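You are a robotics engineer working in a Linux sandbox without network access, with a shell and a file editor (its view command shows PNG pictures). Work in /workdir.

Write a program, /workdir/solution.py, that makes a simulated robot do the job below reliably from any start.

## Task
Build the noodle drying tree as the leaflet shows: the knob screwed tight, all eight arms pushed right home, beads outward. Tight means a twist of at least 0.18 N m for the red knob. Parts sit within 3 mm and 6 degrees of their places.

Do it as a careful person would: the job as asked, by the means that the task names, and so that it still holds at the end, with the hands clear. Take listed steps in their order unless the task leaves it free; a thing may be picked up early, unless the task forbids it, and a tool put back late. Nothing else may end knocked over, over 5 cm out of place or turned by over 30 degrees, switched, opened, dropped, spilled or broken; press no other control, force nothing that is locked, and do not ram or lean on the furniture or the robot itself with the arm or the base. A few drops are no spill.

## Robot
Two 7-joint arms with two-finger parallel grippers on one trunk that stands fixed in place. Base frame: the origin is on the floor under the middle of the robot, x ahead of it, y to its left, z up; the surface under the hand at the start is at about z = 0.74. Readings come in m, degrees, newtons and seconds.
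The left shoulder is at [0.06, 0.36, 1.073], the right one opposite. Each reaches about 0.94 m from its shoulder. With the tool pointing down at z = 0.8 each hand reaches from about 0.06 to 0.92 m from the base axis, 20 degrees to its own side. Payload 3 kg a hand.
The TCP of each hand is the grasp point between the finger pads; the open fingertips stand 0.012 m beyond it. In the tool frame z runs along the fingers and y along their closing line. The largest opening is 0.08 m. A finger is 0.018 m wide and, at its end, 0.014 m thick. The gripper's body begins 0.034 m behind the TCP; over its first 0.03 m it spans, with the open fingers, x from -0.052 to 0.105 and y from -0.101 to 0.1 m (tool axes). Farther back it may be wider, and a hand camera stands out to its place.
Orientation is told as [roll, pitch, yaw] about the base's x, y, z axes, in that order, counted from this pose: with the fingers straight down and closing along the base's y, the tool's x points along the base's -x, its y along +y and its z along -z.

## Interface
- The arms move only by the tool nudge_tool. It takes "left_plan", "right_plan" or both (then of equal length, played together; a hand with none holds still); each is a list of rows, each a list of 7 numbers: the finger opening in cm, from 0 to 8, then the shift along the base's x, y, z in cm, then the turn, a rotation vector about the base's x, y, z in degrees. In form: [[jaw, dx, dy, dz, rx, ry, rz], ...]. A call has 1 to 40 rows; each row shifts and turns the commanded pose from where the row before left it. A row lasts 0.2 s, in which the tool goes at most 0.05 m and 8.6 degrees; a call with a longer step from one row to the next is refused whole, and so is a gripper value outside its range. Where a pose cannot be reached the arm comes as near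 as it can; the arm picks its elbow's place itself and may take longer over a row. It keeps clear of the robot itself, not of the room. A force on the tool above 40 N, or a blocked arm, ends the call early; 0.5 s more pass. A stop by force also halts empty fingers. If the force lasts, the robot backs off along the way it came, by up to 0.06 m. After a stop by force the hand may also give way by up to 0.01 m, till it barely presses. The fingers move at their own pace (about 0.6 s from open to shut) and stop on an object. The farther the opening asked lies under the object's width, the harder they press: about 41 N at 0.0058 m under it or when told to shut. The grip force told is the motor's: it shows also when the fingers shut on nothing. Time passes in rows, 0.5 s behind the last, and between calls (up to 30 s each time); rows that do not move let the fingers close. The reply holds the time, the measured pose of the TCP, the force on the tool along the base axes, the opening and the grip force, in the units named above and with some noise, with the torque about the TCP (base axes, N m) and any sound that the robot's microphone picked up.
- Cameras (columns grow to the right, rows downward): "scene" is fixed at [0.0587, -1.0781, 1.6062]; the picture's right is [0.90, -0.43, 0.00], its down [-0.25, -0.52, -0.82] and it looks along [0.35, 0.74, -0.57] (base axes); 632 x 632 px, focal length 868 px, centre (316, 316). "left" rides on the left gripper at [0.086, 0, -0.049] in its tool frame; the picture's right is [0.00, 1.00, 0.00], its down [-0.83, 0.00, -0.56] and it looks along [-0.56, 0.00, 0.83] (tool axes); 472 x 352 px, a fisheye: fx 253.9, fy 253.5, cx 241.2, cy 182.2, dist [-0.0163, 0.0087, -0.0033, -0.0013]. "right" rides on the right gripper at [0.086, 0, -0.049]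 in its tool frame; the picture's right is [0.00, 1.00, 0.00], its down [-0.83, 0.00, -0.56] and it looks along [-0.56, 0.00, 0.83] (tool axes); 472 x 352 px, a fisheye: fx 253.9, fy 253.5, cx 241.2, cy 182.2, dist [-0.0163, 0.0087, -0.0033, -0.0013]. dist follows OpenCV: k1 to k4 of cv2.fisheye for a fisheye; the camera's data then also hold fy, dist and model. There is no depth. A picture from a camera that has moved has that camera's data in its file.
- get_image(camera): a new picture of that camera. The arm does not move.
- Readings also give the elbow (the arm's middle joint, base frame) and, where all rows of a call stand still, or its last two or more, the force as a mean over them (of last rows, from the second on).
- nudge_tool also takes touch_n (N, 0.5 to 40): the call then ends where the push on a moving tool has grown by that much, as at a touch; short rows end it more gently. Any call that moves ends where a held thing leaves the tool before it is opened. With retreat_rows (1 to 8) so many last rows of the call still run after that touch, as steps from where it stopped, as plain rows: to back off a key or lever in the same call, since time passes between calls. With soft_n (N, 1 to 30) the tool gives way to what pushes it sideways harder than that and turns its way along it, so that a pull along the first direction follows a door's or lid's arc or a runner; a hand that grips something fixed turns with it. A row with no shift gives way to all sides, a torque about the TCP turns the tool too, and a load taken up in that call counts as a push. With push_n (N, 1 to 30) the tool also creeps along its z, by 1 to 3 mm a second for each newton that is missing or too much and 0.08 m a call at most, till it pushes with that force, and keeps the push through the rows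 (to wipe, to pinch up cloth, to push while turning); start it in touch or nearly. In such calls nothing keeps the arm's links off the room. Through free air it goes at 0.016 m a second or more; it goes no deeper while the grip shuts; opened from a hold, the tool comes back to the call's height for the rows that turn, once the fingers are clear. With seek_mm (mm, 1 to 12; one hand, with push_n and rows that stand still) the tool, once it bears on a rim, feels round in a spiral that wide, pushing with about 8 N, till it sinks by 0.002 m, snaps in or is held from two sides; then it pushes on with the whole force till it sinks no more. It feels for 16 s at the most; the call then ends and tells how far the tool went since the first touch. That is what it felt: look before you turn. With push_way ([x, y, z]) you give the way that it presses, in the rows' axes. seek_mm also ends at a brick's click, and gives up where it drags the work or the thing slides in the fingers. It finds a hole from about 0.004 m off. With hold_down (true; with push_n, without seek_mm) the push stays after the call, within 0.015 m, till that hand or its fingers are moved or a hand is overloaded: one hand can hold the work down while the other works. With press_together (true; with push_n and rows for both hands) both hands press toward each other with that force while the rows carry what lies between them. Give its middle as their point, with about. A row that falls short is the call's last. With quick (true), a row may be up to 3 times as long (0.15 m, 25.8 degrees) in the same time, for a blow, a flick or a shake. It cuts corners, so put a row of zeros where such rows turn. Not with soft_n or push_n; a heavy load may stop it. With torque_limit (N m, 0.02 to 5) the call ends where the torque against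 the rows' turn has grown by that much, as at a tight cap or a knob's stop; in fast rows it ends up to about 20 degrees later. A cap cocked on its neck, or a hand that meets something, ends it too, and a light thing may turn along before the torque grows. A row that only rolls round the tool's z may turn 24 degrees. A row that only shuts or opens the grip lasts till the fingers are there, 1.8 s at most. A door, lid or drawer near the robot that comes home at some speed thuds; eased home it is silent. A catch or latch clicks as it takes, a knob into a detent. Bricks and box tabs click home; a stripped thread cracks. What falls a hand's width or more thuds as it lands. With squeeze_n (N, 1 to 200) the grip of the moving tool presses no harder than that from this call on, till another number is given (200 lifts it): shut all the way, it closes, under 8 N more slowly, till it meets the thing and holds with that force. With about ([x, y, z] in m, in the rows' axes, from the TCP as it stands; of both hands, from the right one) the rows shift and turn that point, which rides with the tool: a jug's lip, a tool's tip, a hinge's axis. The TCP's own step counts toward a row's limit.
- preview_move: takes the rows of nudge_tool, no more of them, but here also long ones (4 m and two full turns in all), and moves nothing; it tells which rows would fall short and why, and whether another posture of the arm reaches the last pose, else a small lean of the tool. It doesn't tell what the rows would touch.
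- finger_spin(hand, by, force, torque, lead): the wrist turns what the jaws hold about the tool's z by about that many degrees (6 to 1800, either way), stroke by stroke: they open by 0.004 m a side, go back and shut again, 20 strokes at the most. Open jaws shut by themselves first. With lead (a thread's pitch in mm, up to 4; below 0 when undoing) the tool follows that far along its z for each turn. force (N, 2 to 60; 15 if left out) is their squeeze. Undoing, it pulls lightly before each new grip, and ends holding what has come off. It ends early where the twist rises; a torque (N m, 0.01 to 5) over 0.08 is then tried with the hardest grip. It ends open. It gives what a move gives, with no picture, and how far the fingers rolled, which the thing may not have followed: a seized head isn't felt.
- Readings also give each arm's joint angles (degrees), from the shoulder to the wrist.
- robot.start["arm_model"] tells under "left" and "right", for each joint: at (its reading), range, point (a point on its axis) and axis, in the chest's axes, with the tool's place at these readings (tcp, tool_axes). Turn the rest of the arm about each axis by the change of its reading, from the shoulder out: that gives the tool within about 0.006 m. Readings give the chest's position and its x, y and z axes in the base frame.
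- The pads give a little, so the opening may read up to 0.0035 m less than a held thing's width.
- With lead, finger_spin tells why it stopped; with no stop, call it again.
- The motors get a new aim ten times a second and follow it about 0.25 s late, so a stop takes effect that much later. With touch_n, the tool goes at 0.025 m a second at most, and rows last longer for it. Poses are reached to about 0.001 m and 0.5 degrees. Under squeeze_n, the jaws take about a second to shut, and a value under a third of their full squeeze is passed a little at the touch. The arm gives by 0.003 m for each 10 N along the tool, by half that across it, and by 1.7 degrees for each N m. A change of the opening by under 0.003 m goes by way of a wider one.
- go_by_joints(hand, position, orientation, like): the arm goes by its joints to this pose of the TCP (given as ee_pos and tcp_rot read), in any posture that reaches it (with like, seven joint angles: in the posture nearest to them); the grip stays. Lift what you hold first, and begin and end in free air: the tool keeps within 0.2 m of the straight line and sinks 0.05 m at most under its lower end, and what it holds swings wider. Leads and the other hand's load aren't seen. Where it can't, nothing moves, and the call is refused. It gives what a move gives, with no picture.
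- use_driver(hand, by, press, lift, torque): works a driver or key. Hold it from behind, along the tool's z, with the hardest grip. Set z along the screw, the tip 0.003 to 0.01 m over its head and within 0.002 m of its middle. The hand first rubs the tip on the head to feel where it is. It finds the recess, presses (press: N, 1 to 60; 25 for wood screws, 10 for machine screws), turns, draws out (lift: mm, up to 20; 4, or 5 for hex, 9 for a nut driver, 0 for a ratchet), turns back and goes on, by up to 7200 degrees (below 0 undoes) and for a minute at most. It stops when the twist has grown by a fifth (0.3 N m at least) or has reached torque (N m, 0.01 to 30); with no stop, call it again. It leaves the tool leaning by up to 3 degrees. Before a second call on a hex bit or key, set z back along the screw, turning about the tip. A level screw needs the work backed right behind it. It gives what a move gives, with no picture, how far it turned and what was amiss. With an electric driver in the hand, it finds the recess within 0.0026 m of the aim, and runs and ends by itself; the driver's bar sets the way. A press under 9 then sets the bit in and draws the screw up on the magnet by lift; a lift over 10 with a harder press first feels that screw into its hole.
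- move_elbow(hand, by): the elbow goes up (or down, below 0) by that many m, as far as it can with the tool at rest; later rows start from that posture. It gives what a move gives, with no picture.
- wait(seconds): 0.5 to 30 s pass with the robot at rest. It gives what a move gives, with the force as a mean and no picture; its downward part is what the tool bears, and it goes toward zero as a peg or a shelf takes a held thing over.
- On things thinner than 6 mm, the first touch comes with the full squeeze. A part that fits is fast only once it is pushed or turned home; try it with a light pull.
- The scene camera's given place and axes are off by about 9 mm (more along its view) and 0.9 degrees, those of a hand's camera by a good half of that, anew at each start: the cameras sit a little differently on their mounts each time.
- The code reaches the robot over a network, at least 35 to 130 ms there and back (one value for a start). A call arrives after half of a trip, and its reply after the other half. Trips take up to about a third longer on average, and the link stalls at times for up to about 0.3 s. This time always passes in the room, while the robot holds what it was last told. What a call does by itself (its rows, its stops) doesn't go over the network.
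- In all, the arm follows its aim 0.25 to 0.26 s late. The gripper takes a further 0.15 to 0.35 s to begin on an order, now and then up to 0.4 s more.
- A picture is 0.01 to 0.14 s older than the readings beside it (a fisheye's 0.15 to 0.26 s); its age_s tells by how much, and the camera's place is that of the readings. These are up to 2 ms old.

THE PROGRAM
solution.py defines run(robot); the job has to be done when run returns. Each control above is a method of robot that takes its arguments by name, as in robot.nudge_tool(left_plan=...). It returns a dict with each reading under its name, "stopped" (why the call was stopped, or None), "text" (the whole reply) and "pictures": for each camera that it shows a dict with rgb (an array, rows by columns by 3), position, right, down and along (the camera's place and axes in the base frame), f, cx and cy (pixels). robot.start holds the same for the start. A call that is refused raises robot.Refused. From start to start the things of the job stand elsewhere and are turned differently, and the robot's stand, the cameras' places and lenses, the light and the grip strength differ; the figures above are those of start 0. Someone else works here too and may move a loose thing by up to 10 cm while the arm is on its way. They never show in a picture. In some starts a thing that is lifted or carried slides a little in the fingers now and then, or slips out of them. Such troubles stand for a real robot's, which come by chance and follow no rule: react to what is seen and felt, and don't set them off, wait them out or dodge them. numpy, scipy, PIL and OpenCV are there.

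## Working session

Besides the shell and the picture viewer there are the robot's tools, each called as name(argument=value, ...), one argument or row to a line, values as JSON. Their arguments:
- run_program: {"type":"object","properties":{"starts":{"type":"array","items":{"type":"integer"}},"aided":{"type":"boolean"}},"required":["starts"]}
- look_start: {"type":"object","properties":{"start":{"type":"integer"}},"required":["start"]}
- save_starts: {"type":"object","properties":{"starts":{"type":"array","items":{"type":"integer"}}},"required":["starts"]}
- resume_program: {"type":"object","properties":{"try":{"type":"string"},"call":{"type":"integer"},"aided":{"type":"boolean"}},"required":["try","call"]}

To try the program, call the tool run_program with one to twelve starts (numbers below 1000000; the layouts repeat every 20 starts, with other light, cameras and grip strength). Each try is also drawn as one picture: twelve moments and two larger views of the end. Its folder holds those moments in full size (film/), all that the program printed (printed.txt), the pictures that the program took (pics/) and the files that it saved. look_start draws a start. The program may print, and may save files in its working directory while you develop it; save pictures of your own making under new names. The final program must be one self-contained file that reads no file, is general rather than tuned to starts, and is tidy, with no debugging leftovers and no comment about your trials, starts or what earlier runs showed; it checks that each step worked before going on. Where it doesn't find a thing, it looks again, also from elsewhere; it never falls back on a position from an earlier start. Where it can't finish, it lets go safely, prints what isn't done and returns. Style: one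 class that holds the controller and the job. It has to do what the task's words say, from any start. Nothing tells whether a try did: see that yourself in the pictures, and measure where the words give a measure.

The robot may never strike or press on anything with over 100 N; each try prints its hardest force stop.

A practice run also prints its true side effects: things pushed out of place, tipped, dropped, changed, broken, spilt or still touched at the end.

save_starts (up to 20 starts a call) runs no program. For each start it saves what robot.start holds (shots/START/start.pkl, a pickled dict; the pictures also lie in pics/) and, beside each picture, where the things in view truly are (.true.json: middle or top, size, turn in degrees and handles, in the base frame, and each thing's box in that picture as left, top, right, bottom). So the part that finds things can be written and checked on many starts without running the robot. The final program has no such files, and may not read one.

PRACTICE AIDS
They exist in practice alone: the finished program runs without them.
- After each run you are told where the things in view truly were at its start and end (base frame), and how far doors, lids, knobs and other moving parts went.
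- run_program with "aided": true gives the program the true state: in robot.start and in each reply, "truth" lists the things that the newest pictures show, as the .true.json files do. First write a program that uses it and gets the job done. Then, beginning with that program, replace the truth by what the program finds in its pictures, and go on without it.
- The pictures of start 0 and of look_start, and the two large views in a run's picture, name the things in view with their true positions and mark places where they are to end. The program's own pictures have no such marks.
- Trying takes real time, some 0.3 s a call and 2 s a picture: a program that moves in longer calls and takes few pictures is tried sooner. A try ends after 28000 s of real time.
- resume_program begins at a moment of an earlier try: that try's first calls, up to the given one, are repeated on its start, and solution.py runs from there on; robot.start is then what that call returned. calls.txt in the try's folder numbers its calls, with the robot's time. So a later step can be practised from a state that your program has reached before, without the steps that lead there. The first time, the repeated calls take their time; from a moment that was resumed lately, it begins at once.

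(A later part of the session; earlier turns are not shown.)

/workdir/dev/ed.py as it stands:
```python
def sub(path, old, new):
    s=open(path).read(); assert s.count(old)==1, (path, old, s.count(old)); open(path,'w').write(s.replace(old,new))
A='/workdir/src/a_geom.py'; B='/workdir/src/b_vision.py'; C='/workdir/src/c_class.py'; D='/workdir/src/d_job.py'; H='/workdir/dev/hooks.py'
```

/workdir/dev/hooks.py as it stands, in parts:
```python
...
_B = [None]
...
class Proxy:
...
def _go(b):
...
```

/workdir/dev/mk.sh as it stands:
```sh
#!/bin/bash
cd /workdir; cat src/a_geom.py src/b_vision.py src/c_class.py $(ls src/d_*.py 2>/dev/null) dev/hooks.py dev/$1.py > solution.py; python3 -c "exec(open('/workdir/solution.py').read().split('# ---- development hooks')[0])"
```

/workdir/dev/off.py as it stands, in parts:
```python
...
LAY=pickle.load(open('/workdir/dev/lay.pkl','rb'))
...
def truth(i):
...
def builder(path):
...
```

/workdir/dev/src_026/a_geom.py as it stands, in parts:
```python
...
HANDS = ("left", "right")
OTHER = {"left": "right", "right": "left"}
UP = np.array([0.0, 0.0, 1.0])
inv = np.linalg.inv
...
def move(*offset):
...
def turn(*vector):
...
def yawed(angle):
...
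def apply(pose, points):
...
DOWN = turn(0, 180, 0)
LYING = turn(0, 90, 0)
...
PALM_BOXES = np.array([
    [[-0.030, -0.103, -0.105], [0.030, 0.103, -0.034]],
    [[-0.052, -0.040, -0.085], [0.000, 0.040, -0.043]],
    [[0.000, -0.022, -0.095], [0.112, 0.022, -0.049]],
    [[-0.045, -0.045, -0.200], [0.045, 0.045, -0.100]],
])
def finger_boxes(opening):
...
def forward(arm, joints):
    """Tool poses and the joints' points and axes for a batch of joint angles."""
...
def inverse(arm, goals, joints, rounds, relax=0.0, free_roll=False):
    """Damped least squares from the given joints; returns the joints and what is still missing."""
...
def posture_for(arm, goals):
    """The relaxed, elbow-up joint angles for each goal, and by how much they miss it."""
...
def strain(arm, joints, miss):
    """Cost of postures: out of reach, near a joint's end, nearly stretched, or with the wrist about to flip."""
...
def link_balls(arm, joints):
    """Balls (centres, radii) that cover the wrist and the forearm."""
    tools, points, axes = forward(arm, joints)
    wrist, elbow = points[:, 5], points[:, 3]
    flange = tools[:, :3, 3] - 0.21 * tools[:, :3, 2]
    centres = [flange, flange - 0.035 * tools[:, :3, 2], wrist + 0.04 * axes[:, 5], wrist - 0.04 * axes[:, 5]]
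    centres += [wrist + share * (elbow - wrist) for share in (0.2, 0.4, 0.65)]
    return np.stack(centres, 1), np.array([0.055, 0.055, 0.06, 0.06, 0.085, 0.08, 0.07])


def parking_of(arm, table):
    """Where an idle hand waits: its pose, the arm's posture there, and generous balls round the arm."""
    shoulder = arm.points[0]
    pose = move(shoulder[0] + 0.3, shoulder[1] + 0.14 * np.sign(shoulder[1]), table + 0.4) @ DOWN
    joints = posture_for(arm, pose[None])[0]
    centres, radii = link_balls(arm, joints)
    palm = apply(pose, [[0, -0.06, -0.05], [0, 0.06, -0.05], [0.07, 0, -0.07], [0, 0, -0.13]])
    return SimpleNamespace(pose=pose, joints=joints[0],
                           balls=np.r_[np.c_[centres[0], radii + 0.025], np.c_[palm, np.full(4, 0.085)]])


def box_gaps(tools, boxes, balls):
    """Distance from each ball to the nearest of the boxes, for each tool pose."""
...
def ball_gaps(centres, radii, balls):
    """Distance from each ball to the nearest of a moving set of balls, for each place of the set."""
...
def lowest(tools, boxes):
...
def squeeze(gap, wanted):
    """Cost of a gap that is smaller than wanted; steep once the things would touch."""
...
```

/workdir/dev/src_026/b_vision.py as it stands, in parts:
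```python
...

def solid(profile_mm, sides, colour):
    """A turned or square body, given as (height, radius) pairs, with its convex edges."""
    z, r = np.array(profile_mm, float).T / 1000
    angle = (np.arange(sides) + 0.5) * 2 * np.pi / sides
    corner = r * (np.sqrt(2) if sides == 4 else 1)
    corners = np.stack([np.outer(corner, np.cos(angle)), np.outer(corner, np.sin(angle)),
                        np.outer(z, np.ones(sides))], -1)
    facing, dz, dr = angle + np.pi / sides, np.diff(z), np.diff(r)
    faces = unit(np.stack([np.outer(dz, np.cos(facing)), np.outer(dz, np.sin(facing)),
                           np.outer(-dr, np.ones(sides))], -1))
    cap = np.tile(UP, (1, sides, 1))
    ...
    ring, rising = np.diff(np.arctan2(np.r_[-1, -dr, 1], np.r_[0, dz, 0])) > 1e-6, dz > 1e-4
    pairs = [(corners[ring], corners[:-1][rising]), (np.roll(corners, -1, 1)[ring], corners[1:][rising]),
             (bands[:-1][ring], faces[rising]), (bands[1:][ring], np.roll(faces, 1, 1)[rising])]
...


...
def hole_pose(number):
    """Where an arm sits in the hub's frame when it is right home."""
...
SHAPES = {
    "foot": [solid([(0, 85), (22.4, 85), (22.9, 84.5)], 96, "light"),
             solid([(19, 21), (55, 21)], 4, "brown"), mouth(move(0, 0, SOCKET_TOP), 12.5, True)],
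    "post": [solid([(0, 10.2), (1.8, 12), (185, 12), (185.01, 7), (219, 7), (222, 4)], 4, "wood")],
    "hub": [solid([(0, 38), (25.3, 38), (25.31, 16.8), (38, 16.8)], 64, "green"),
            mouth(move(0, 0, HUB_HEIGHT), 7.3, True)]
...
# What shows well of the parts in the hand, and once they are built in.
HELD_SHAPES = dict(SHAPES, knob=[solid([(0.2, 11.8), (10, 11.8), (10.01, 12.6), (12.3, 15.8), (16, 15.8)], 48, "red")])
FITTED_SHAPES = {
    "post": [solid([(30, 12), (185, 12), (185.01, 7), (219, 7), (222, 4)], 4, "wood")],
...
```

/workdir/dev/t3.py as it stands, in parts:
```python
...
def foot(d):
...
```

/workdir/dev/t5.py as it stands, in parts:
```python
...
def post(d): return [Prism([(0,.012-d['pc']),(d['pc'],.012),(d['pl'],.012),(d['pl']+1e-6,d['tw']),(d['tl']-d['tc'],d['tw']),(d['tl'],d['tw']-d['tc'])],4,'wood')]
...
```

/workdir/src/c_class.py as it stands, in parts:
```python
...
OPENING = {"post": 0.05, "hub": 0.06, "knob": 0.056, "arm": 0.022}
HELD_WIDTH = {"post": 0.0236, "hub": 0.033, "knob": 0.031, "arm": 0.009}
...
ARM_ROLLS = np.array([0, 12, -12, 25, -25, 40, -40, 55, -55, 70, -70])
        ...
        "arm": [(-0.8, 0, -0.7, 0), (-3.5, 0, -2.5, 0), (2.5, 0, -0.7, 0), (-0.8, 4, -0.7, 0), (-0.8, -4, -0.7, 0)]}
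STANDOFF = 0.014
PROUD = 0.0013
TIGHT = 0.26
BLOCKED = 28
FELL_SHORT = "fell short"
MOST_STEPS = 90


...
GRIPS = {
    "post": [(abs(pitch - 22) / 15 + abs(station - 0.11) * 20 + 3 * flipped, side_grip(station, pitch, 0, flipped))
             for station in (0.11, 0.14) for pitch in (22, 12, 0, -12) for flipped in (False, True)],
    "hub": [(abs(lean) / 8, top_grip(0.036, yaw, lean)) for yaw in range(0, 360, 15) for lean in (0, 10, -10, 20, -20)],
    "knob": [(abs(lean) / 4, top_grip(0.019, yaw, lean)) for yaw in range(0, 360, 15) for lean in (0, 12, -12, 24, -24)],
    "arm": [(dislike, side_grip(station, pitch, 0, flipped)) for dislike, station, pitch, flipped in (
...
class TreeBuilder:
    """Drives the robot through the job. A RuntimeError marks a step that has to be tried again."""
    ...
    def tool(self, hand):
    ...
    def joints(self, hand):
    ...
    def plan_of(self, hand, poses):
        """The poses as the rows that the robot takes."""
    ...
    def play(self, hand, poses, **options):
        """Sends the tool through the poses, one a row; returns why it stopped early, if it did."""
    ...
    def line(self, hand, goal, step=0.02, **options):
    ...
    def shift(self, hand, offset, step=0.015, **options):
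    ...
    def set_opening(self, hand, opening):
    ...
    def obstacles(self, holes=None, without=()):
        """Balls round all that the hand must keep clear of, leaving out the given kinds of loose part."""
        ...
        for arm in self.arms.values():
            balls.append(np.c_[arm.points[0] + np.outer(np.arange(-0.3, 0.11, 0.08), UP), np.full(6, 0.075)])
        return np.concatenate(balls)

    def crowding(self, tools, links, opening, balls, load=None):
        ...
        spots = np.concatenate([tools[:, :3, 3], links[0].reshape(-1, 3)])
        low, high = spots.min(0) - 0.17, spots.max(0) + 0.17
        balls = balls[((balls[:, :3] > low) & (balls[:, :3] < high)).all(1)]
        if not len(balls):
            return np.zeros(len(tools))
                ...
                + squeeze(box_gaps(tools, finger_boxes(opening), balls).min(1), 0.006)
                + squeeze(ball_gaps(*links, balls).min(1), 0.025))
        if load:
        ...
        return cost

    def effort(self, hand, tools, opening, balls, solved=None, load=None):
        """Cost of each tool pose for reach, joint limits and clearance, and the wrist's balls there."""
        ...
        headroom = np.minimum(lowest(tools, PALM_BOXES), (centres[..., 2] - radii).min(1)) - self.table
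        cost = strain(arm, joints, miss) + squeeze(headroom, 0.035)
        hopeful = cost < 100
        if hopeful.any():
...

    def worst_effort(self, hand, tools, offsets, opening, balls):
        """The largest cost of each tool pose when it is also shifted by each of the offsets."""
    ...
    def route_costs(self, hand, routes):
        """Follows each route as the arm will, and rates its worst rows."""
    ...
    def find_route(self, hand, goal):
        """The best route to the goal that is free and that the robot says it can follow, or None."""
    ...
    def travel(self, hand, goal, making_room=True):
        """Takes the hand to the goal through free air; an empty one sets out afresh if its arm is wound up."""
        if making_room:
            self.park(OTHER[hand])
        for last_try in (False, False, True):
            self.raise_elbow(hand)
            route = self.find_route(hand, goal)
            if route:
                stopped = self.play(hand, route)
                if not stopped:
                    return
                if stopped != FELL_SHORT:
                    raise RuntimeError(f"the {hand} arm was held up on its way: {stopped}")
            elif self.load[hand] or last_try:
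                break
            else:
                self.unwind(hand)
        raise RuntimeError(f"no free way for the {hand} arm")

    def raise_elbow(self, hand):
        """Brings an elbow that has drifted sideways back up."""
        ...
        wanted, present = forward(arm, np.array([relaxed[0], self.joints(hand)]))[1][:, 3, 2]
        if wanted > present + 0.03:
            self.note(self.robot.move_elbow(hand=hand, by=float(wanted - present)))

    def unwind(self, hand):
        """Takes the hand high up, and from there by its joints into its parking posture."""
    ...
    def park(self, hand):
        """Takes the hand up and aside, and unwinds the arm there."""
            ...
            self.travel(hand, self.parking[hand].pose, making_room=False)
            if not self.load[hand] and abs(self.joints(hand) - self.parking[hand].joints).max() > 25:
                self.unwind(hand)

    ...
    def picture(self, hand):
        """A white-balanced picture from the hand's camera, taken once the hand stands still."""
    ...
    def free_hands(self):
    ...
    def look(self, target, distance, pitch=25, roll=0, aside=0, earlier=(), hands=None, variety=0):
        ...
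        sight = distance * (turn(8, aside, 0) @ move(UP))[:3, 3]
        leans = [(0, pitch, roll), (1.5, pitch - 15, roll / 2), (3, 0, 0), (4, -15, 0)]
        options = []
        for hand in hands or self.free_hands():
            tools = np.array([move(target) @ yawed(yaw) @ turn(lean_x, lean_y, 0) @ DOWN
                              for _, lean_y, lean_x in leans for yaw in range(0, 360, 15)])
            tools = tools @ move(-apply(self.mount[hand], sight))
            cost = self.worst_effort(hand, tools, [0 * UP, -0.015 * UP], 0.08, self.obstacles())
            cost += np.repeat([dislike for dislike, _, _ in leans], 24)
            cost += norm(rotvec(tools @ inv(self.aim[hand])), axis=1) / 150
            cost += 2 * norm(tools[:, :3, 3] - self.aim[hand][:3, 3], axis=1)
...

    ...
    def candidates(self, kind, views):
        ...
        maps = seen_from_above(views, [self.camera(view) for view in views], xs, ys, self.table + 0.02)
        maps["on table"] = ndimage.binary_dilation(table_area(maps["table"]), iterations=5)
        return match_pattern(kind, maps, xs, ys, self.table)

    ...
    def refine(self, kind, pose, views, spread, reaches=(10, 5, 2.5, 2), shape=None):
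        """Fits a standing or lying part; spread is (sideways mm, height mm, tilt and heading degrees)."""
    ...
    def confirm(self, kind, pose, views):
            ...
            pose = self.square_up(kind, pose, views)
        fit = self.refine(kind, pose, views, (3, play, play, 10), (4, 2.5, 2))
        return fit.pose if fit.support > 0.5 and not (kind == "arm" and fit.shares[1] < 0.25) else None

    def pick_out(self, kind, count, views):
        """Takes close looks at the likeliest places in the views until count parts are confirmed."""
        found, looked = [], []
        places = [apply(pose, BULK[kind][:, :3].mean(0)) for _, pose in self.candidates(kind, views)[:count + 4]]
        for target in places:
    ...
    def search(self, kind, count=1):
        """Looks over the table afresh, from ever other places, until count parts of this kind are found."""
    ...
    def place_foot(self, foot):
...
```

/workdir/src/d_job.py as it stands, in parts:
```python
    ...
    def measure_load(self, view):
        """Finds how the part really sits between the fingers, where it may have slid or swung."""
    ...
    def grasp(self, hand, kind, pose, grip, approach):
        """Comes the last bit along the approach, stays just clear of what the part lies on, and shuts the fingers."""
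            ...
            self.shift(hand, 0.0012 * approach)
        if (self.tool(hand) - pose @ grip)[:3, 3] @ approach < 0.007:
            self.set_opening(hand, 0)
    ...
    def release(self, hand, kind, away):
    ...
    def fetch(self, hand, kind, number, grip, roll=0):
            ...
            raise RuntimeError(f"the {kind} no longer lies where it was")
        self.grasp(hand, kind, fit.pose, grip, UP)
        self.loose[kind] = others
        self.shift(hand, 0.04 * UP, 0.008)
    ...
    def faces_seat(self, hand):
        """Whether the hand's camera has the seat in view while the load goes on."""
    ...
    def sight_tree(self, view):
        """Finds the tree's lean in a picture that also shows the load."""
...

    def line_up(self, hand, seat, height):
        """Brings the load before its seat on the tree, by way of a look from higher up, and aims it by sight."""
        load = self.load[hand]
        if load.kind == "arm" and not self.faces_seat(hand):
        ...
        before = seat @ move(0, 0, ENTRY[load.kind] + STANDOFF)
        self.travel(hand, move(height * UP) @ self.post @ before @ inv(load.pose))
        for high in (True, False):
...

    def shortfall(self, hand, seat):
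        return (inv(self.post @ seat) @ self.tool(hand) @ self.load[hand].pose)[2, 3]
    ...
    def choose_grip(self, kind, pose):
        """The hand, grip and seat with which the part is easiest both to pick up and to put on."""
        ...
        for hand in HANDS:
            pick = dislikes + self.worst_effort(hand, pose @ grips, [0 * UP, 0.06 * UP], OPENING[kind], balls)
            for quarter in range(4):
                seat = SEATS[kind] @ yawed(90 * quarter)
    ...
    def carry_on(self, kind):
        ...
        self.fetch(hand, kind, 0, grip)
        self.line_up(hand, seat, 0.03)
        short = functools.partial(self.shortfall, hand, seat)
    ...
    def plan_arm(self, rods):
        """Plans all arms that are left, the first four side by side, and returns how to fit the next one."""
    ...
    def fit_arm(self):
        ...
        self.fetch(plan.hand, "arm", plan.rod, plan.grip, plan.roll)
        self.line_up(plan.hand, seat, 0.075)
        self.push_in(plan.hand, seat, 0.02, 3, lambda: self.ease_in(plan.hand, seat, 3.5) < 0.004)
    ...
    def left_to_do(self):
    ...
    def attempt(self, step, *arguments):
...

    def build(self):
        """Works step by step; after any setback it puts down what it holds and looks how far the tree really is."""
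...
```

View /workdir/dev/a.png

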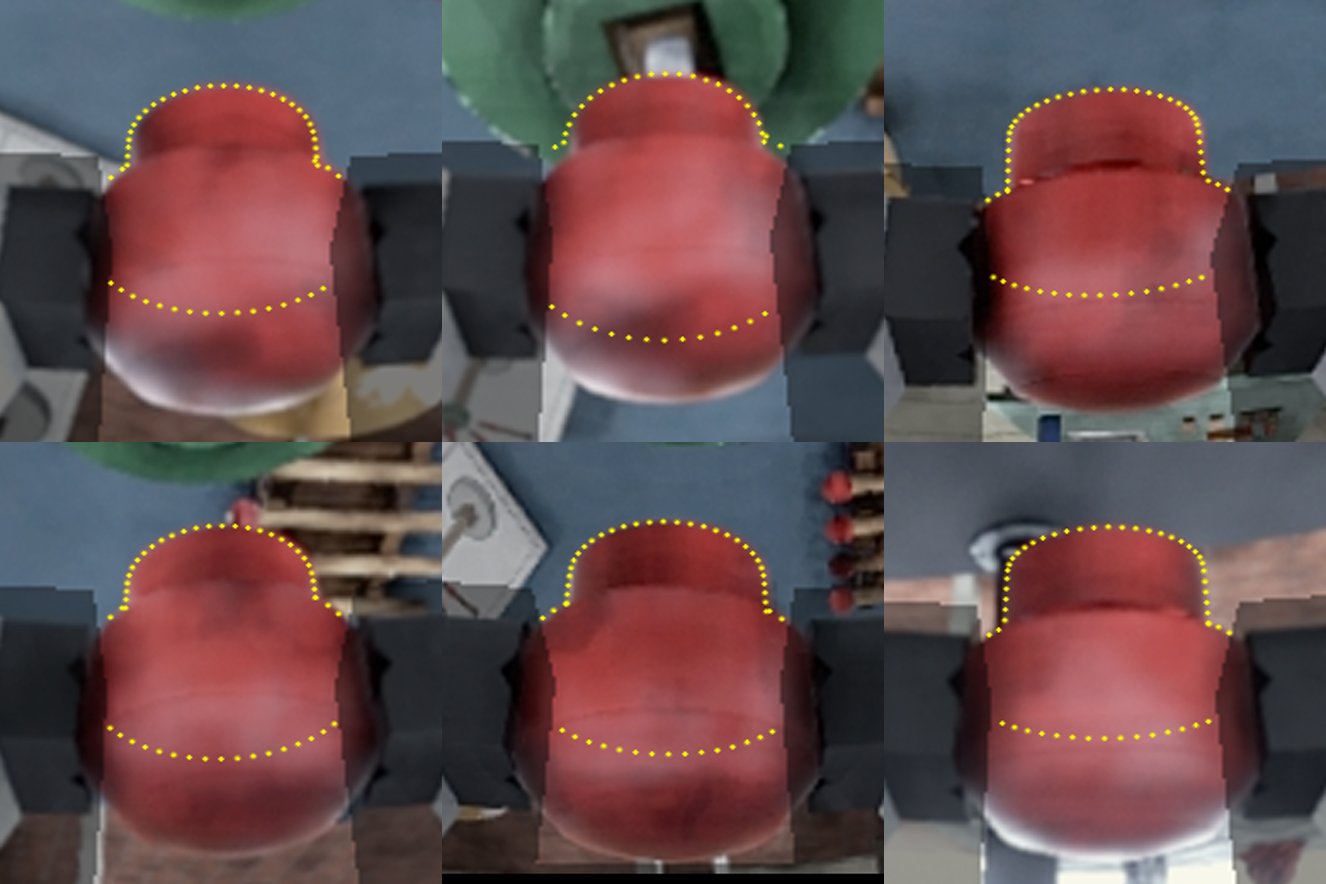

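```bash
cd /workdir; python3 - <<'E'
import re,glob
for f in sorted(glob.glob('runs/027_*/trace.txt')):
    out=[];last={}
    for l in open(f):
        m=re.match(r'\s*#(\d+) t\d+ (\w+) (\w) n(\d+) .*? q\[([^\]]*)\]',l)
        if m:
            q=list(map(int,m[5].split())); last[m[3]]=q
            if m[2].startswith('go_by'): out.append('J')
            if m[2].startswith('move_e'): out.append(f'e({q[2]})')
        m=re.match(r'\s*#\d+ picture \d+ (\w)',l)
        if m and m[1] in last: out.append(m[1]+str(last[m[1]][2]))
    print(f[5:17],' '.join(out[:110]))
E
```

```text
027_start10/ l1 l6 r0 r6 r2 r4 r21 r27 r1 r13 l16 l0 l35 l-11 l-3 l-22 J r-7 r-3 r4 r18 r5 r14 l10 l10 l5 l26 r34 r48 J l21 l11 l12 r21 r35 r10 r20 r20 r19 r30 r16 r24 r24 r15 r-3 r20 r38 r49 r48 e(28) r-12 r-35 r-1 r2 l12 l21 l22 l22 l23 r0 r9 r8 r8 r9 r0 r21 r19 r19 r20 l18 l32 l29 l32 l33 l15 l46 l42 l40 l42 r5 r27 r27 r29 r29 r5 r0 r1 r1 r0 r20 r32 r35 J
027_start11/ l3 l9 r-7 r-2 r0 r2 r23 r28 r-1 r9 l25 l25 l5 l4 l28 l42 r-16 r-26 r-15 r-24 r-28 r-18 J l33 l37 l24 l25 l34 l54 l23 l73 l71 e(21) l14 l5 J r3 r13 r-5 J l11 l17 r11 r17 r13 r16 r42 e(16) r35 r35 r33 r14 r7 r23 r28 l12 l19 r30 r42 r32 r42 e(17) r11 r33 r32 r19 r27 r3 r23 r22 r18 r23 l13 l20 r25 r36 r30 r31 l16 l18 l13 l22 l22 l23 l22 r27 r52 r48 r42 r52 r63 r84 e(136) J l1 l6 r11 r17 r13 r14 l3 l4 r13 r39 r37 r35 r37 l23 l26 l26
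027_start12/ l-6 l-1 r-2 r2 r5 r8 r28 r21 r59 r50 l23 l28 l27 l13 l-6 l-5 J r17 r20 r30 r39 r46 r-7 l20 l22 l18 l19 l31 l29 l0 l28 l28 l28 l37 r31 r44 r47 r40 r17 r-2 r36 r39 r32 r21 J l-4 l1 r11 r18 r5 r7 r13 r42 r44 r43 r32 J l-2 l3 r11 r18 r6 r7 r14 r62 r66 r44 r7 r18 r18 r17 r18 r18 r17 r28 r30 r26 r26 l12 l31 l32 l29 l30 r13 r32 r31 r30 r32 r6 r12 r13 r15 r14 r11 r15 r15 r16 r16 l25 l50 l47 l48 l49 r0 r9 r10 r14 r29 r-8 r11
027_start4/t l-11 l-7 r6 r12 r10 r36 r26 r6 r79 e(33) r22 l20 l81 e(81) l87 e(39) l28 l6 l13 J r-15 r-84 e(-58) r10 r12 r6 r-55 l24 l7 l-7 l-13 J l7 l8 l-12 l40 l39 l37 l40 l28 l47 l47 l45 l45 J r-93 e(-116) r-125 r-122 e(-138) J l119 l75 e(59) r6 r23 r22 r23 r22 r0 r31 r30 r30 r30 r6 r7 r8 r11 r9 r31 r16 r18 r19 r18 r-3 r35 r36 r33 r32 r33 l49 l100 l134 l120 l103 l32 l44 r8 r14 l57 l55 l116 e(140) l142 l139 l125 l114 l122 e(158) l137 J r9 r14 l25 l29 l32 l54 l44 l46 l43
027_start6/t l2 l7 r3 r8 r7 r18 r23 r20 r42 r17 l16 l13 l49 e(18) l-37 l-16 l-24 J r-2 r-2 r10 r8 r2 r2 l9 l9 l2 l-7 l4 l22 l-14 l-7 l-7 l-2 l-19 l-1 l12 l12 l3 l-17 J r-24 r-22 r-21 J l18 l0 l-2 l19 l18 l18 l19 l0 l26 l23 l23 l25 r12 r17 r18 r19 r19 r8 r4 r4 r4 r3 r5 r28 r26 r25 r26 l28 l34 l42 l42 e(25) l-6 l-25 l9 l-16 J r-1 r13 r25 r8 l8 l11 l12 l12 l12 l9 l0 l1 l1 l6 l24 l37 l17
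027_start9/t l3 l9 r0 r5 r8 r19 r25 r20 r-1 r37 J l25 l25 l4 l5 l25 l42 r2 r3 r8 r8 r13 r17 l38 l41 l31 l36 l48 l63 l4 l31 l30 l52 l41 r-14 r-13 r-12 r-12 r-23 r-130 e(-161) J l47 l60 l46 l62 J r11 r17 r9 r10 r36 r45 r44 r22 r35 J l10 l16 l16 l17 l16 l22 l7 l8 l9 l8 r29 r39 r39 r39 r40 r32 r46 r46 r44 r44 r47 l-3 l18 l17 l15 l17 l2 l21 l20 l19 l20 r40 r41 r41 r43 r43 r50 r45 r43 r43 r42 r70 r90 r84 e(44) r40 r27 r18 r60 J
```

```bash
cd /workdir; cat > /tmp/e.py <<'E'
import sys; sys.path.insert(0,'/workdir/dev')
from ed import *
sub(A,'''    """Balls (centres, radii) that cover the wrist and the forearm."""
    tools, points, axes = forward(arm, joints)
    wrist, elbow = points[:, 5], points[:, 3]
    flange = tools[:, :3, 3] - 0.21 * tools[:, :3, 2]
    centres = [flange, flange - 0.035 * tools[:, :3, 2], wrist + 0.04 * axes[:, 5], wrist - 0.04 * axes[:, 5]]
    centres += [wrist + share * (elbow - wrist) for share in (0.2, 0.4, 0.65)]
    return np.stack(centres, 1), np.array([0.055, 0.055, 0.06, 0.06, 0.085, 0.08, 0.07])
''','''    """Balls (centres, radii) that cover the wrist and the forearm, which bulges to one side."""
    tools, points, axes = forward(arm, joints)
    wrist, side = points[:, 5], -axes[:, 5]
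    back = axes[:, 4] * np.sign(((points[:, 3] - wrist) * axes[:, 4]).sum(1))[:, None]
    centres = [tools[:, :3, 3] - length * tools[:, :3, 2] for length in (0.21, 0.245)]
    centres += [wrist + length * back + out * side
                for length, out in ((0, 0), (0, 0.075), (0.07, 0.07), (0.14, 0.045), (0.22, 0.01), (0.3, 0))]
    return np.stack(centres, 1), np.array([0.055, 0.055, 0.06, 0.06, 0.06, 0.06, 0.065, 0.065])
''')
sub(A,'''    palm = apply(pose, [[0, -0.06, -0.05], [0, 0.06, -0.05], [0.07, 0, -0.07], [0, 0, -0.13]])
    return SimpleNamespace(pose=pose, joints=joints[0],
                           balls=np.r_[np.c_[centres[0], radii + 0.025], np.c_[palm, np.full(4, 0.085)]])
''','''    palm = apply(pose, [[0, -0.06, -0.05], [0, 0.06, -0.05], [0.07, 0, -0.07], [0, 0, -0.13]])
    upper_arm = np.linspace(shoulder, forward(arm, joints)[1][0, 3], 5)
    return SimpleNamespace(pose=pose, joints=joints[0], balls=np.r_[
        np.c_[centres[0], radii + 0.025], np.c_[palm, np.full(4, 0.085)], np.c_[upper_arm, np.full(5, 0.11)]])
''')
sub(C,'''            balls.append(np.c_[arm.points[0] + np.outer(np.arange(-0.3, 0.11, 0.08), UP), np.full(6, 0.075)])
''','''            balls.append(np.c_[arm.points[0] - np.outer([0, 0.1, 0.2, 0.3], UP), [0.13, 0.085, 0.085, 0.1]])
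''')
sub(C,'''squeeze(ball_gaps(*links, balls).min(1), 0.025))''','''squeeze(ball_gaps(*links, balls).min(1), 0.035))''')
sub(C,'''        """Takes the hand to the goal through free air; an empty one sets out afresh if its arm is wound up."""
        if making_room:
            self.park(OTHER[hand])
        for last_try in (False, False, True):
            self.raise_elbow(hand)
            route = self.find_route(hand, goal)
            if route:
                stopped = self.play(hand, route)
                if not stopped:
                    return
                if stopped != FELL_SHORT:
                    raise RuntimeError(f"the {hand} arm was held up on its way: {stopped}")
            elif self.load[hand] or last_try:
                break
            else:
                self.unwind(hand)
        raise RuntimeError(f"no free way for the {hand} arm")
''','''        """Takes the hand to the goal through free air, setting out afresh if the arm gets wound up."""
        if making_room:
            self.park(OTHER[hand])
        for afresh in (False, True):
            if afresh or self.wound_up(hand):
                self.unwind(hand)
            self.raise_elbow(hand)
            route = self.find_route(hand, goal)
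            stopped = self.play(hand, route) if route else FELL_SHORT
            if not stopped and (afresh or not self.wound_up(hand)):
                return self.raise_elbow(hand)
            if stopped not in (None, FELL_SHORT):
                raise RuntimeError(f"the {hand} arm was held up on its way: {stopped}")
        raise RuntimeError(f"no free way for the {hand} arm")

    def wound_up(self, hand):
        return abs(self.joints(hand)[2]) > 75

    def blocked(self, hand, tool, opening, without=()):
        """Whether the arm, going on from its present posture, cannot take this pose close by or meets something."""
        solved = inverse(self.arms[hand], tool[None], self.joints(hand)[None], 6)
        return self.effort(hand, tool[None], opening, self.obstacles(without=without), solved)[0][0] > BLOCKED
''')
sub(C,'''        if wanted > present + 0.03:''','''        if wanted > present + 0.02:''')
sub(C,'''            if not self.load[hand] and abs(self.joints(hand) - self.parking[hand].joints).max() > 25:''','''            if abs(self.joints(hand) - self.parking[hand].joints).max() > 25:''')
sub(D,'''        self.grasp(hand, kind, fit.pose, grip, UP)
''','''        if self.blocked(hand, fit.pose @ grip, OPENING[kind]):
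            raise RuntimeError(f"there is no room to pick up the {kind} this way")
        self.grasp(hand, kind, fit.pose, grip, UP)
''')
sub(D,'''    def line_up(self, hand, seat, height):
        """Brings the load before its seat on the tree, by way of a look from higher up, and aims it by sight."""
''','''    def line_up(self, hand, seat, heights):
        """Brings the load before its seat on the tree, aiming it by looks from these heights above that place."""
''')
s=open(D).read(); i=s.index('        self.travel(hand, move(height * UP) @ self.post @ before'); j=s.index('    def shortfall')
s=s[:i]+'''
        def place(height):
            return move(height * UP) @ self.post @ before @ inv(load.pose)

        self.travel(hand, place(heights[0]))
        for lower in (*heights[1:], 0):
            view = self.picture(hand)
            self.measure_load(view)
            if self.faces_seat(hand):
                self.sight_tree(view)
            if self.blocked(hand, self.post @ seat @ inv(load.pose), HELD_WIDTH[load.kind]):
                raise RuntimeError(f"there is no room to put the {load.kind} on this way")
            if self.line(hand, place(lower), 0.005, touch_n=5):
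                self.shift(hand, heights[0] * UP)
                raise RuntimeError(f"the {load.kind} touched something before its seat")

'''+s[j:]; open(D,'w').write(s)
sub(D,'self.line_up(hand, seat, 0.03)','self.line_up(hand, seat, (0.03, 0))')
sub(D,'self.line_up(plan.hand, seat, 0.075)','self.line_up(plan.hand, seat, (0.075, 0.04))')
sub(B,'''def solid(profile_mm, sides, colour):
''','''def solid(profile_mm, sides, colour, cut_off=False):
''')
sub(B,'''    pairs = [(corners[ring]''','''    ring[-1] &= not cut_off
    pairs = [(corners[ring]''')
sub(B,'''HELD_SHAPES = dict(SHAPES, knob=[solid([(0.2, 11.8), (10, 11.8), (10.01, 12.6), (12.3, 15.8), (16, 15.8)], 48, "red")])''',
'''HELD_SHAPES = dict(SHAPES, knob=[
    solid([(0.2, 11.8), (10, 11.8), (10.01, 12.6), (12.3, 15.8), (16, 15.8)], 48, "red", cut_off=True)])''')
E
python3 /tmp/e.py; cat > dev/r5.py <<'E'
def run(robot):
    b = TreeBuilder(Proxy(robot)); _B[0] = b
    for h in HANDS: b.park(h); b.unwind(h)
    rng = np.random.default_rng(0); out = []
    while len(out) < 260:
        h = HANDS[rng.integers(2)]; hub = move(rng.uniform(.3, .45), rng.uniform(-.22, .22), .95) @ yawed(rng.uniform(90, 270))
        g = GRIPS['arm'][rng.integers(8)][1]; goal = move(0, 0, rng.choice([0, .075])) @ hub @ hole_pose(0) @ move(0, 0, .038) @ yawed(rng.choice(ARM_ROLLS)) @ g
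        j, miss = posture_for(b.arms[h], goal[None]); st = strain(b.arms[h], j, miss)[0]
        if st > 3: continue
        c, r = link_balls(b.arms[h], j); near = min(min(ball_gaps(c, r, np.c_[a.points[:1], [0.]]).min(), box_gaps(goal[None], PALM_BOXES, np.c_[a.points[:1], [0.]]).min()) for a in b.arms.values())
        if near > .2 and rng.random() > .1: continue
        cost = b.effort(h, goal[None], .022, b.obstacles())[0][0]
        routes = b.routes(h, goal, 0) + b.routes(h, goal, 3); w, k = b.route_costs(h, routes); route = routes[k.argmin()]
        rep = robot.preview_move(**b.plan_of(h, route[::-1][::len(route) // 40 + 1][::-1]))
        out.append((h, goal, cost, w[k.argmin()], near, rep.get(h + ' hand would fall short')))
    _pk.dump(out, open('prev.pkl', 'wb'))
E
dev/mk.sh r5; python3 dev/lv0.py 027_start12:40 027_start12:51 027_start6:40 027_start9:49 027_start10:40 027_start4:40
```

```text
027_start12:40 sup 0.53 sh[0.53] sc 0.91 d[ 0.    0.01  0.   -0.    0.    0.  ]
027_start12:51 sup 0.53 sh[0.53] sc 0.90 d[ 0.    0.01  0.39 -0.   -0.   -0.  ]
027_start6:40 sup 0.82 sh[0.82] sc 0.37 d[ 0.    0.02  0.01 -0.    0.    0.  ]
027_start9:49 sup 0.88 sh[0.88] sc 0.22 d[ 0.    0.01  0.22 -0.    0.   -0.  ]
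027_start10:40 sup 0.77 sh[0.77] sc 0.48 d[-0.    0.01 -0.13 -0.   -0.   -0.  ]
027_start4:40 sup 0.82 sh[0.82] sc 0.18 d[-0.  -0.   0.2  0.   0.  -0. ]
```

run_program(
  starts=[4],
)

```text
start 4: the program ran to its end; ended at 92 s after 266 calls; force stops 0; side effects: none; picture: runs/028_start4/film.png
truly, at the start (base frame, m): marble foot middle [0.325, -0.161, 0.767], turned -165.0 degrees; square post middle [0.657, 0.083, 0.752], turned 59.0 degrees; green hub middle [0.542, -0.271, 0.759], turned 109.0 degrees; drying arm middle [0.339, 0.225, 0.763], turned -79.0 degrees; drying arm middle [0.347, 0.186, 0.763], turned -79.0 degrees; drying arm middle [0.354, 0.149, 0.763], turned -79.0 degrees; drying arm middle [0.362, 0.111, 0.763], turned -79.0 degrees; drying arm middle [0.338, -0.342, 0.763], turned -108.0 degrees; drying arm middle [0.326, -0.38, 0.763], turned -108.0 degrees; drying arm middle [0.315, -0.416, 0.763], turned -108.0 degrees; drying arm middle [0.304, -0.451, 0.763], turned -108.0 degrees; red knob middle [0.295, -0.53, 0.757], turned -179.0 degrees; notched rest middle [0.356, 0.169, 0.751], turned -79.0 degrees; leaflet middle [0.772, -0.281, 0.873], turned -99.0 degrees; notched rest middle [0.326, -0.399, 0.751], turned -108.0 degrees
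truly, at the end (base frame, m): marble foot middle [0.325, -0.161, 0.767], turned -165.0 degrees; square post middle [0.657, 0.083, 0.752], turned 59.0 degrees; green hub middle [0.542, -0.271, 0.759], turned 109.0 degrees; drying arm middle [0.339, 0.225, 0.763], turned -79.0 degrees; drying arm middle [0.347, 0.186, 0.763], turned -79.0 degrees; drying arm middle [0.354, 0.149, 0.763], turned -79.0 degrees; drying arm middle [0.362, 0.111, 0.763], turned -79.0 degrees; drying arm middle [0.338, -0.342, 0.763], turned -108.0 degrees; drying arm middle [0.326, -0.38, 0.763], turned -108.0 degrees; drying arm middle [0.315, -0.416, 0.763], turned -108.0 degrees; drying arm middle [0.304, -0.451, 0.763], turned -108.0 degrees; red knob middle [0.295, -0.53, 0.757], turned -179.0 degrees; notched rest middle [0.326, -0.399, 0.751], turned -108.0 degrees
```

```bash
cd /workdir; python3 - <<'E'
import pickle,numpy as np,collections,re
O=pickle.load(open('runs/028_start4/prev.pkl','rb'))
for lo,hi in ((0,1),(1,2),(2,4),(4,8),(8,28),(28,1e9)):
    S=[o for o in O if lo<=o[2]<hi]; print(lo,hi,len(S),collections.Counter((re.search(r': ([^;]*);',o[5]) or [0,o[5]])[1][:50] if o[5] else 'ok' for o in S))
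for o in O:
    if o[5] and o[2]<8: print(o[0],(o[1][:3,3]*1000).round(),o[1][:3,2].round(2),round(o[2],1),round(o[3],1),round(o[4],3),o[5][:150])
E
```

```text
0 1 144 Counter({'ok': 141, 'the arm would meet the other arm': 3})
1 2 18 Counter({'ok': 17, 'the arm would meet the other arm': 1})
2 4 12 Counter({'ok': 11, 'the arm would meet the other arm': 1})
4 8 2 Counter({'ok': 2})
8 28 0 Counter()
28 1000000000.0 84 Counter({'the arm would meet the other arm': 41, 'ok': 40, "the arm would meet the robot's body": 3})
left [304. -73. 965.] [ 0.67  0.49 -0.56] 3.4 3.4 0.133 row 16 (row 16: the arm would meet the other arm; short by 0.007 m and 1.0 degrees; no clear posture reaches the last pose from here; it does with the
right [ 195.  212. 1041.] [ 0.57  0.4  -0.72] 1.7 2.7 0.136 row 34 (row 34: the arm would meet the other arm; short by 0.018 m and 0.0 degrees; no clear posture reaches the last pose from here; it does with the
left [285. -28. 964.] [ 0.68  0.66 -0.32] 0.0 0.0 0.128 row 31 (row 31: the arm would meet the other arm; short by 0.007 m and 3.0 degrees; no clear posture reaches the last pose from here; it does with the
right [287. 161. 965.] [ 0.87 -0.05 -0.5 ] 0.0 3.3 0.133 row 18 (row 18: the arm would meet the other arm; short by 0.013 m and 2.0 degrees; no clear posture reaches the last pose from here; it does with the
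right [256.  55. 965.] [ 0.69 -0.49 -0.54] 0.0 3.2 0.134 row 31 (row 31: the arm would meet the other arm; short by 0.017 m and 4.0 degrees; no clear posture reaches the last pose from here; it does with the
```

```bash
cd /workdir; cat > /tmp/e.py <<'E'
import sys; sys.path.insert(0,'/workdir/dev')
from ed import *
sub(C,'''        low, high = spots.min(0) - 0.17, spots.max(0) + 0.17
        balls = balls[((balls[:, :3] > low) & (balls[:, :3] < high)).all(1)]
''','''        outside = np.maximum(spots.min(0) - balls[:, :3], balls[:, :3] - spots.max(0))
        balls = balls[outside.max(1) < 0.155 + balls[:, 3]]
''')
sub(C,'[0.13, 0.085, 0.085, 0.1]','[0.135, 0.085, 0.085, 0.1]')
E
python3 /tmp/e.py; python3 - <<'E'
exec(open('/workdir/dev/off.py').read())
import re
O=pickle.load(open('runs/028_start4/prev.pkl','rb'))
b=builder('runs/027_start4/stock.pkl'); b.scenery=np.empty((0,4)); b.foot=None; b.loose={}; b.parking={h:parking_of(b.arms[h],.74) for h in HANDS}
C=np.array([b.effort(o[0],o[1][None],.022,b.obstacles())[0][0] for o in O])
for lo,hi in ((0,1),(1,2),(2,4),(4,8),(8,28),(28,60),(60,1e9)):
    print(lo,hi,Counter(bool(o[5]) for o,c in zip(O,C) if lo<=c<hi))
E
cat > dev/pl.py <<'E'
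exec(open('/workdir/dev/off.py').read())
# plan all layouts offline
b0=builder('runs/027_start4/stock.pkl')
for i in map(int,sys.argv[1:]) if sys.argv[1:] else range(20):
    b=builder('runs/027_start4/stock.pkl'); T=truth(i); b.parking={h:parking_of(b.arms[h],.74) for h in HANDS}
    L=LAY[i]['leaflet'][0]; M=move(*L['centre'][:2],.74)@yawed(L['yaw'])
    b.scenery=np.array([[*apply(M,np.array([u,v,z])),.015] for u in np.arange(-.21,.22,.03) for v,z in zip(np.linspace(-.09,.09,10),np.linspace(.02,.26,10))]+[[*apply(M,np.array([u,v,z])),.015] for u in np.arange(-.21,.22,.03) for v,z in zip(np.linspace(.09,-.09,10),np.linspace(.02,.26,10))])
    lo=(b.scenery[:len(b.scenery)//2], b.scenery[len(b.scenery)//2:]); b.scenery=max(lo,key=lambda s:s[s[:,2]>.95,0].mean())
    b.place_foot(T['foot'][0]); b.loose={k:T[k] for k in OPENING}; b.fitted=[]; b.filled=set(); b.tried=Counter(); out=[]
    for k in ('post','hub','knob'):
        h,g,s=b.choose_grip(k,T[k][0]); bl=b.obstacles(without=[k])
        c=b.worst_effort(h,np.array([T[k][0]@g]),[0*UP,.06*UP],OPENING[k],bl)[0]+b.worst_effort(h,np.array([b.post@s@g]),[0*UP,.07*UP],OPENING[k],bl)[0]
        out.append(f"{k[0]}:{h[0]}{c:.1f}"+(f"/{np.degrees(np.arccos(-g[2,2])):.0f}" if k!='post' else '')); b.fitted.append(k); b.loose[k]=[]
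    rods=list(T['arm'])
    while rods:
        p=b.plan_arm(rods); rods.pop(p.rod); b.filled.add(p.hole); out.append(f"{p.hole}{p.hand[0]}{p.cost:.1f}"+'F'*int(p.grip[2,0]>0))
    print(i,T['foot'][0][:2,3],' '.join(out),flush=True)
E
python3 dev/pl.py
```

```text
0 1 Counter({False: 135})
1 2 Counter({False: 14})
2 4 Counter({False: 16, True: 1})
4 8 Counter({False: 3})
8 28 Counter()
28 60 Counter({False: 16, True: 4})
60 1000000000.0 Counter({True: 44, False: 27})
0 [ 0.53 -0.04] p:l0.0 h:r0.1/10 k:r0.5/0 2r0.0 3r0.0 4r0.1 5l0.0 0l0.3 6l0.0 1l0.0 7r0.2
1 [ 0.47 -0.07] p:l0.5 h:r0.0/0 k:r0.2/12 0r0.0 5l0.0 7r0.0 6r0.0 3r0.0 1l0.0 4l0.0 2r0.0
2 [0.51 0.07] p:l1.0 h:r0.3/0 k:r2.7/0 0l0.0 1l0.0 6l0.0 7r0.0 2l0.0 3r0.1 4r0.1 5l0.0
3 [0.58 0.08] p:r1.8 h:r0.5/0 k:l0.4/0 0r0.3 1l0.1 2l0.0 3l0.3 6l0.0 7r0.0 4r0.0 5l0.0
4 [ 0.33 -0.16] p:l0.0 h:r0.0/10 k:r2.6/12 0r1.5 1r3.3 7r0.3 6r0.0 4r0.3 2r0.6 3r0.3 5r0.3
5 [ 0.38 -0.08] p:r0.2 h:r0.9/0 k:r2.7/0 1r0.0 6r0.0 0r0.0 7r0.3 2l0.3 5r0.3 3l0.0 4r0.3
6 [0.74 0.01] p:l0.0 h:l0.0/10 k:r0.0/12 4l0.0 3l0.0 6r1.4 5r0.0 7l6.4F 0l0.7 1l0.1 2r0.0Traceback (most recent call last):
  File "/workdir/dev/pl.py", line 6, in <module>
    L=LAY[i]['leaflet'][0]; M=move(*L['centre'][:2],.74)@yawed(L['yaw'])
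      ~~~~~~^^^^^^^^^^^
KeyError: 'leaflet'
```

```bash
cd /workdir; sed -i "s/L=LAY\[i\]\['leaflet'\]\[0\];/L=LAY[i].get('leaflet',[dict(centre=T['foot'][0][:3,3]+[.28,0,0],yaw=-90)])[0];/" dev/pl.py; python3 dev/pl.py $(seq 7 19)
```

```text
7 [ 0.5  -0.11] p:l0.1 h:r63.7/10 k:r1.8/0 0r0.0 1l0.0 2l0.5 3r0.0 4r0.0 5r0.5 6r1.0 7r2.4
8 [ 0.41 -0.01] p:l2.1 h:r0.1/0 k:r2.7/12 0l0.1 7l0.1 1l0.1 2r0.0 3r0.0 4l0.0 5l0.1 6r0.0
9 [0.58 0.02] p:l0.4 h:r0.7/0 k:r1.5/0 1r0.0 2l0.0 7l0.0 0r0.0 3l0.0 5r0.6 4r0.0 6l0.0
10 [ 0.76 -0.1 ] p:l1.7 h:r0.0/10 k:r0.2/0 2r7.6F 3l1.1 1r1.4 0r0.0 4r0.6 5r0.0 7l0.7 6l0.0
11 [ 0.58 -0.01] p:l0.2 h:r0.0/nan k:r0.0/0 2r0.0 7l0.9 0l0.0 1r0.0 3l0.0 4l0.0 5r0.0 6r0.0
12 [ 0.41 -0.07] p:l148.6 h:r171.0/10 k:r2.3/0 2r0.2 3r0.1 0l0.0 1r0.0 6r0.0 7l0.0 4r0.0 5r0.1
13 [ 0.59 -0.11] p:l0.0 h:r0.2/10 k:r0.0/0 0l0.1 1r0.0 2r0.0 3l0.1 4l0.1 5r0.0 6r0.0 7r0.6
14 [0.44 0.06] p:l0.0 h:l0.0/0 k:r0.1/12 5r0.0 6r0.0 0l0.0 7l0.0 1l0.0 2r0.0 3l0.0 4l0.0
15 [0.53 0.02] p:l0.0 h:r0.1/0 k:r0.2/0 0l0.0 1l0.0 2r0.0 3r0.0 4l0.0 5l0.0 6r0.0 7r0.0
16 [0.45 0.01] p:l0.0 h:r0.8/0 k:r1.4/0 0l0.0 1r0.0 2r0.0 3l0.0 6r0.0 7l0.0 4l0.0 5r0.0
17 [ 0.48 -0.08] p:l0.3 h:r0.0/0 k:r2.0/0 1r0.0 0r0.6 2r0.0 3l0.0 4l0.0 6r0.0 7l0.0 5r0.0
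18 [ 0.45 -0.06] p:l0.1 h:r1.2/0 k:r0.5/nan 0r0.2 1r0.3 2r0.0 3r0.1 6l0.3 7l0.2 4r0.2 5r0.3
19 [ 0.51 -0.12] p:l1.0 h:r0.4/nan k:r0.0/0 3r0.0 4r0.0 5r0.0 6l0.0 0r0.3 2l0.5 1l0.0 7r0.3/workdir/dev/pl.py:13: RuntimeWarning: invalid value encountered in arccos
  out.append(f"{k[0]}:{h[0]}{c:.1f}"+(f"/{np.degrees(np.arccos(-g[2,2])):.0f}" if k!='post' else '')); b.fitted.append(k); b.loose[k]=[]
```

```bash
cd /workdir; cat > /tmp/e.py <<'E'
import sys; sys.path.insert(0,'/workdir/dev')
from ed import *
sub(C,'''for yaw in range(0, 360, 15) for lean in (0, 12, -12, 24, -24)],''','''for yaw in range(0, 360, 15)
             for lean in (0, 12, -12, 24, -24, 55, -55, 70, -70)],''')
sub(C,'''        cost = strain(arm, joints, miss) + squeeze(headroom, 0.035)
''','''        tips = lowest(tools, finger_boxes(opening)) + SHALLOW - self.table
        cost = strain(arm, joints, miss) + squeeze(headroom, 0.035) + squeeze(tips, 0.002)
''')
sub(C,'''STANDOFF = 0.014
''','''STANDOFF = 0.014
SHALLOW = 0.007
''')
sub(C,'''MOST_STEPS = 90
''','''PATIENCE = 24
''')
sub(D,'''@ approach < 0.007:''','''@ approach < SHALLOW:''')
sub(D,'''            pick = dislikes + self.worst_effort(hand, pose @ grips, [0 * UP, 0.06 * UP], OPENING[kind], balls)
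''','''            pick = self.worst_effort(hand, pose @ grips, [0 * UP, 0.06 * UP], OPENING[kind], balls)
            pick += dislikes + 40 * abs((pose @ grips)[:, 2, 1])
''')
sub(C,'''        fit = self.refine(kind, pose, views, (3, play, play, 10), (4, 2.5, 2))
''','''        fit = self.refine(kind, pose, views, (3, play, play, 10), (4, 2.5, 2))
        if kind == "knob" and fit.support < 0.8:
            middle = move(apply(fit.pose, 0.017 * UP))
            toppled = max((self.refine(kind, middle @ yawed(yaw) @ LYING @ move(0, 0, -0.017), views, (4, 2, 0.5, 15))
                           for yaw in range(0, 360, 30)), key=lambda fit: fit.support)
            fit = toppled if toppled.support > fit.support + 0.05 else fit
''')
sub(C,'''        maps["on table"] =''','''        if kind != "foot":
            maps["white"] *= np.hypot(*np.meshgrid(xs - self.foot[0, 3], ys - self.foot[1, 3])) > 0.1
        maps["on table"] =''')
sub(C,'''        leans = [(0, pitch, roll), (1.5, pitch - 15, roll / 2), (3, 0, 0), (4, -15, 0)]
        options = []
        for hand in hands or self.free_hands():
            tools = np.array([move(target) @ yawed(yaw) @ turn(lean_x, lean_y, 0) @ DOWN
                              for _, lean_y, lean_x in leans for yaw in range(0, 360, 15)])
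            tools = tools @ move(-apply(self.mount[hand], sight))
            cost = self.worst_effort(hand, tools, [0 * UP, -0.015 * UP], 0.08, self.obstacles())
            cost += np.repeat([dislike for dislike, _, _ in leans], 24)
''','''        stances = [(0, pitch, roll, 1), (1.5, pitch - 15, roll / 2, 1), (3, 0, 0, 1), (4, -15, 0, 1),
                   (9, 0, 0, 1.4), (12, 0, 0, 1.9)]
        options = []
        for hand in hands or self.free_hands():
            tools = np.array([move(target) @ yawed(yaw) @ turn(lean_x, lean_y, 0) @ DOWN
                              @ move(-apply(self.mount[hand], farther * sight))
                              for _, lean_y, lean_x, farther in stances for yaw in range(0, 360, 15)])
            cost = self.worst_effort(hand, tools, [0 * UP, -0.015 * UP], 0.08, self.obstacles())
            cost += np.repeat([stance[0] for stance in stances], 24)
''')
s=open(D).read(); i=s.index('    def build(self):')
s=s[:i]+'''    def set_down(self, hand):
        """The last resort with a load: straight down till it bears, and let go."""
        self.shift(hand, (self.table - self.aim[hand][2, 3]) * UP, 0.004, touch_n=3)
        self.release(hand, self.load[hand].kind, UP)

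    def build(self):
        """Works step by step; after any setback it puts down what it holds and looks how far the tree really is."""
        farthest, fruitless = 0, 0
        while self.left_to_do() and fruitless < PATIENCE:
            self.attempt(self.next_step)
            progress = len(self.fitted) + self.tight + len(self.filled)
            farthest, fruitless = max(farthest, progress), 0 if progress > farthest else fruitless + 1
        undone = self.left_to_do()
        for hand in HANDS:
            for way in (self.put_back, self.set_down):
                if self.load[hand]:
                    self.attempt(way, hand)
            self.attempt(self.park, hand)
        print("Not done: " + "; ".join(undone) if undone else "The drying tree is built.")
'''
open(D,'w').write(s)
E
python3 /tmp/e.py; cat > dev/r6.py <<'E'
# whole job with drops made on purpose, to practise the recovery
_fetch = TreeBuilder.fetch; _cnt = Counter()
_DROPS = {('post', 1): (0.01, 0, 0), ('hub', 1): (0.02, 0, 0), ('knob', 1): (0, 0, 90), ('arm', 1): (0, 0, 0), ('arm', 3): (0.03, 0.012, 0), ('arm', 5): (0.03, 0.13, 0), ('arm', 8): (0.08, 0.02, 0)}
def _f(s, hand, kind, number, grip, roll=0):
    _fetch(s, hand, kind, number, grip, roll); _cnt[kind] += 1
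    d = _DROPS.get((kind, _cnt[kind]))
    if d:
        rise, aside, tip = d; a = s.aim[hand]
        way = -np.sign(a[1, 3]) * np.array([0, -1., 0])
        if tip: s.line(hand, move(-0.025 * UP) @ a @ turn(0, 50 * (1 if (a @ turn(0, 50, 0))[2, 0] > 0 else -1), 0))
        else: s.line(hand, move(rise * UP + aside * way) @ a @ yawed(12 if aside else 0))
        s.load[hand], s.loose[kind] = None, []
        s.set_opening(hand, OPENING[kind] + .01); s.shift(hand, 0.04 * UP)
        raise RuntimeError(f'test drop {kind}')
TreeBuilder.fetch = _f
_LIMIT = 14
def run(robot):
    _go(TreeBuilder(Proxy(robot)))
E
dev/mk.sh r6; grep -c "fingers do not get round" runs/02[267]_*/trace.txt | grep -v ":0"
```

```text
(no output)
```

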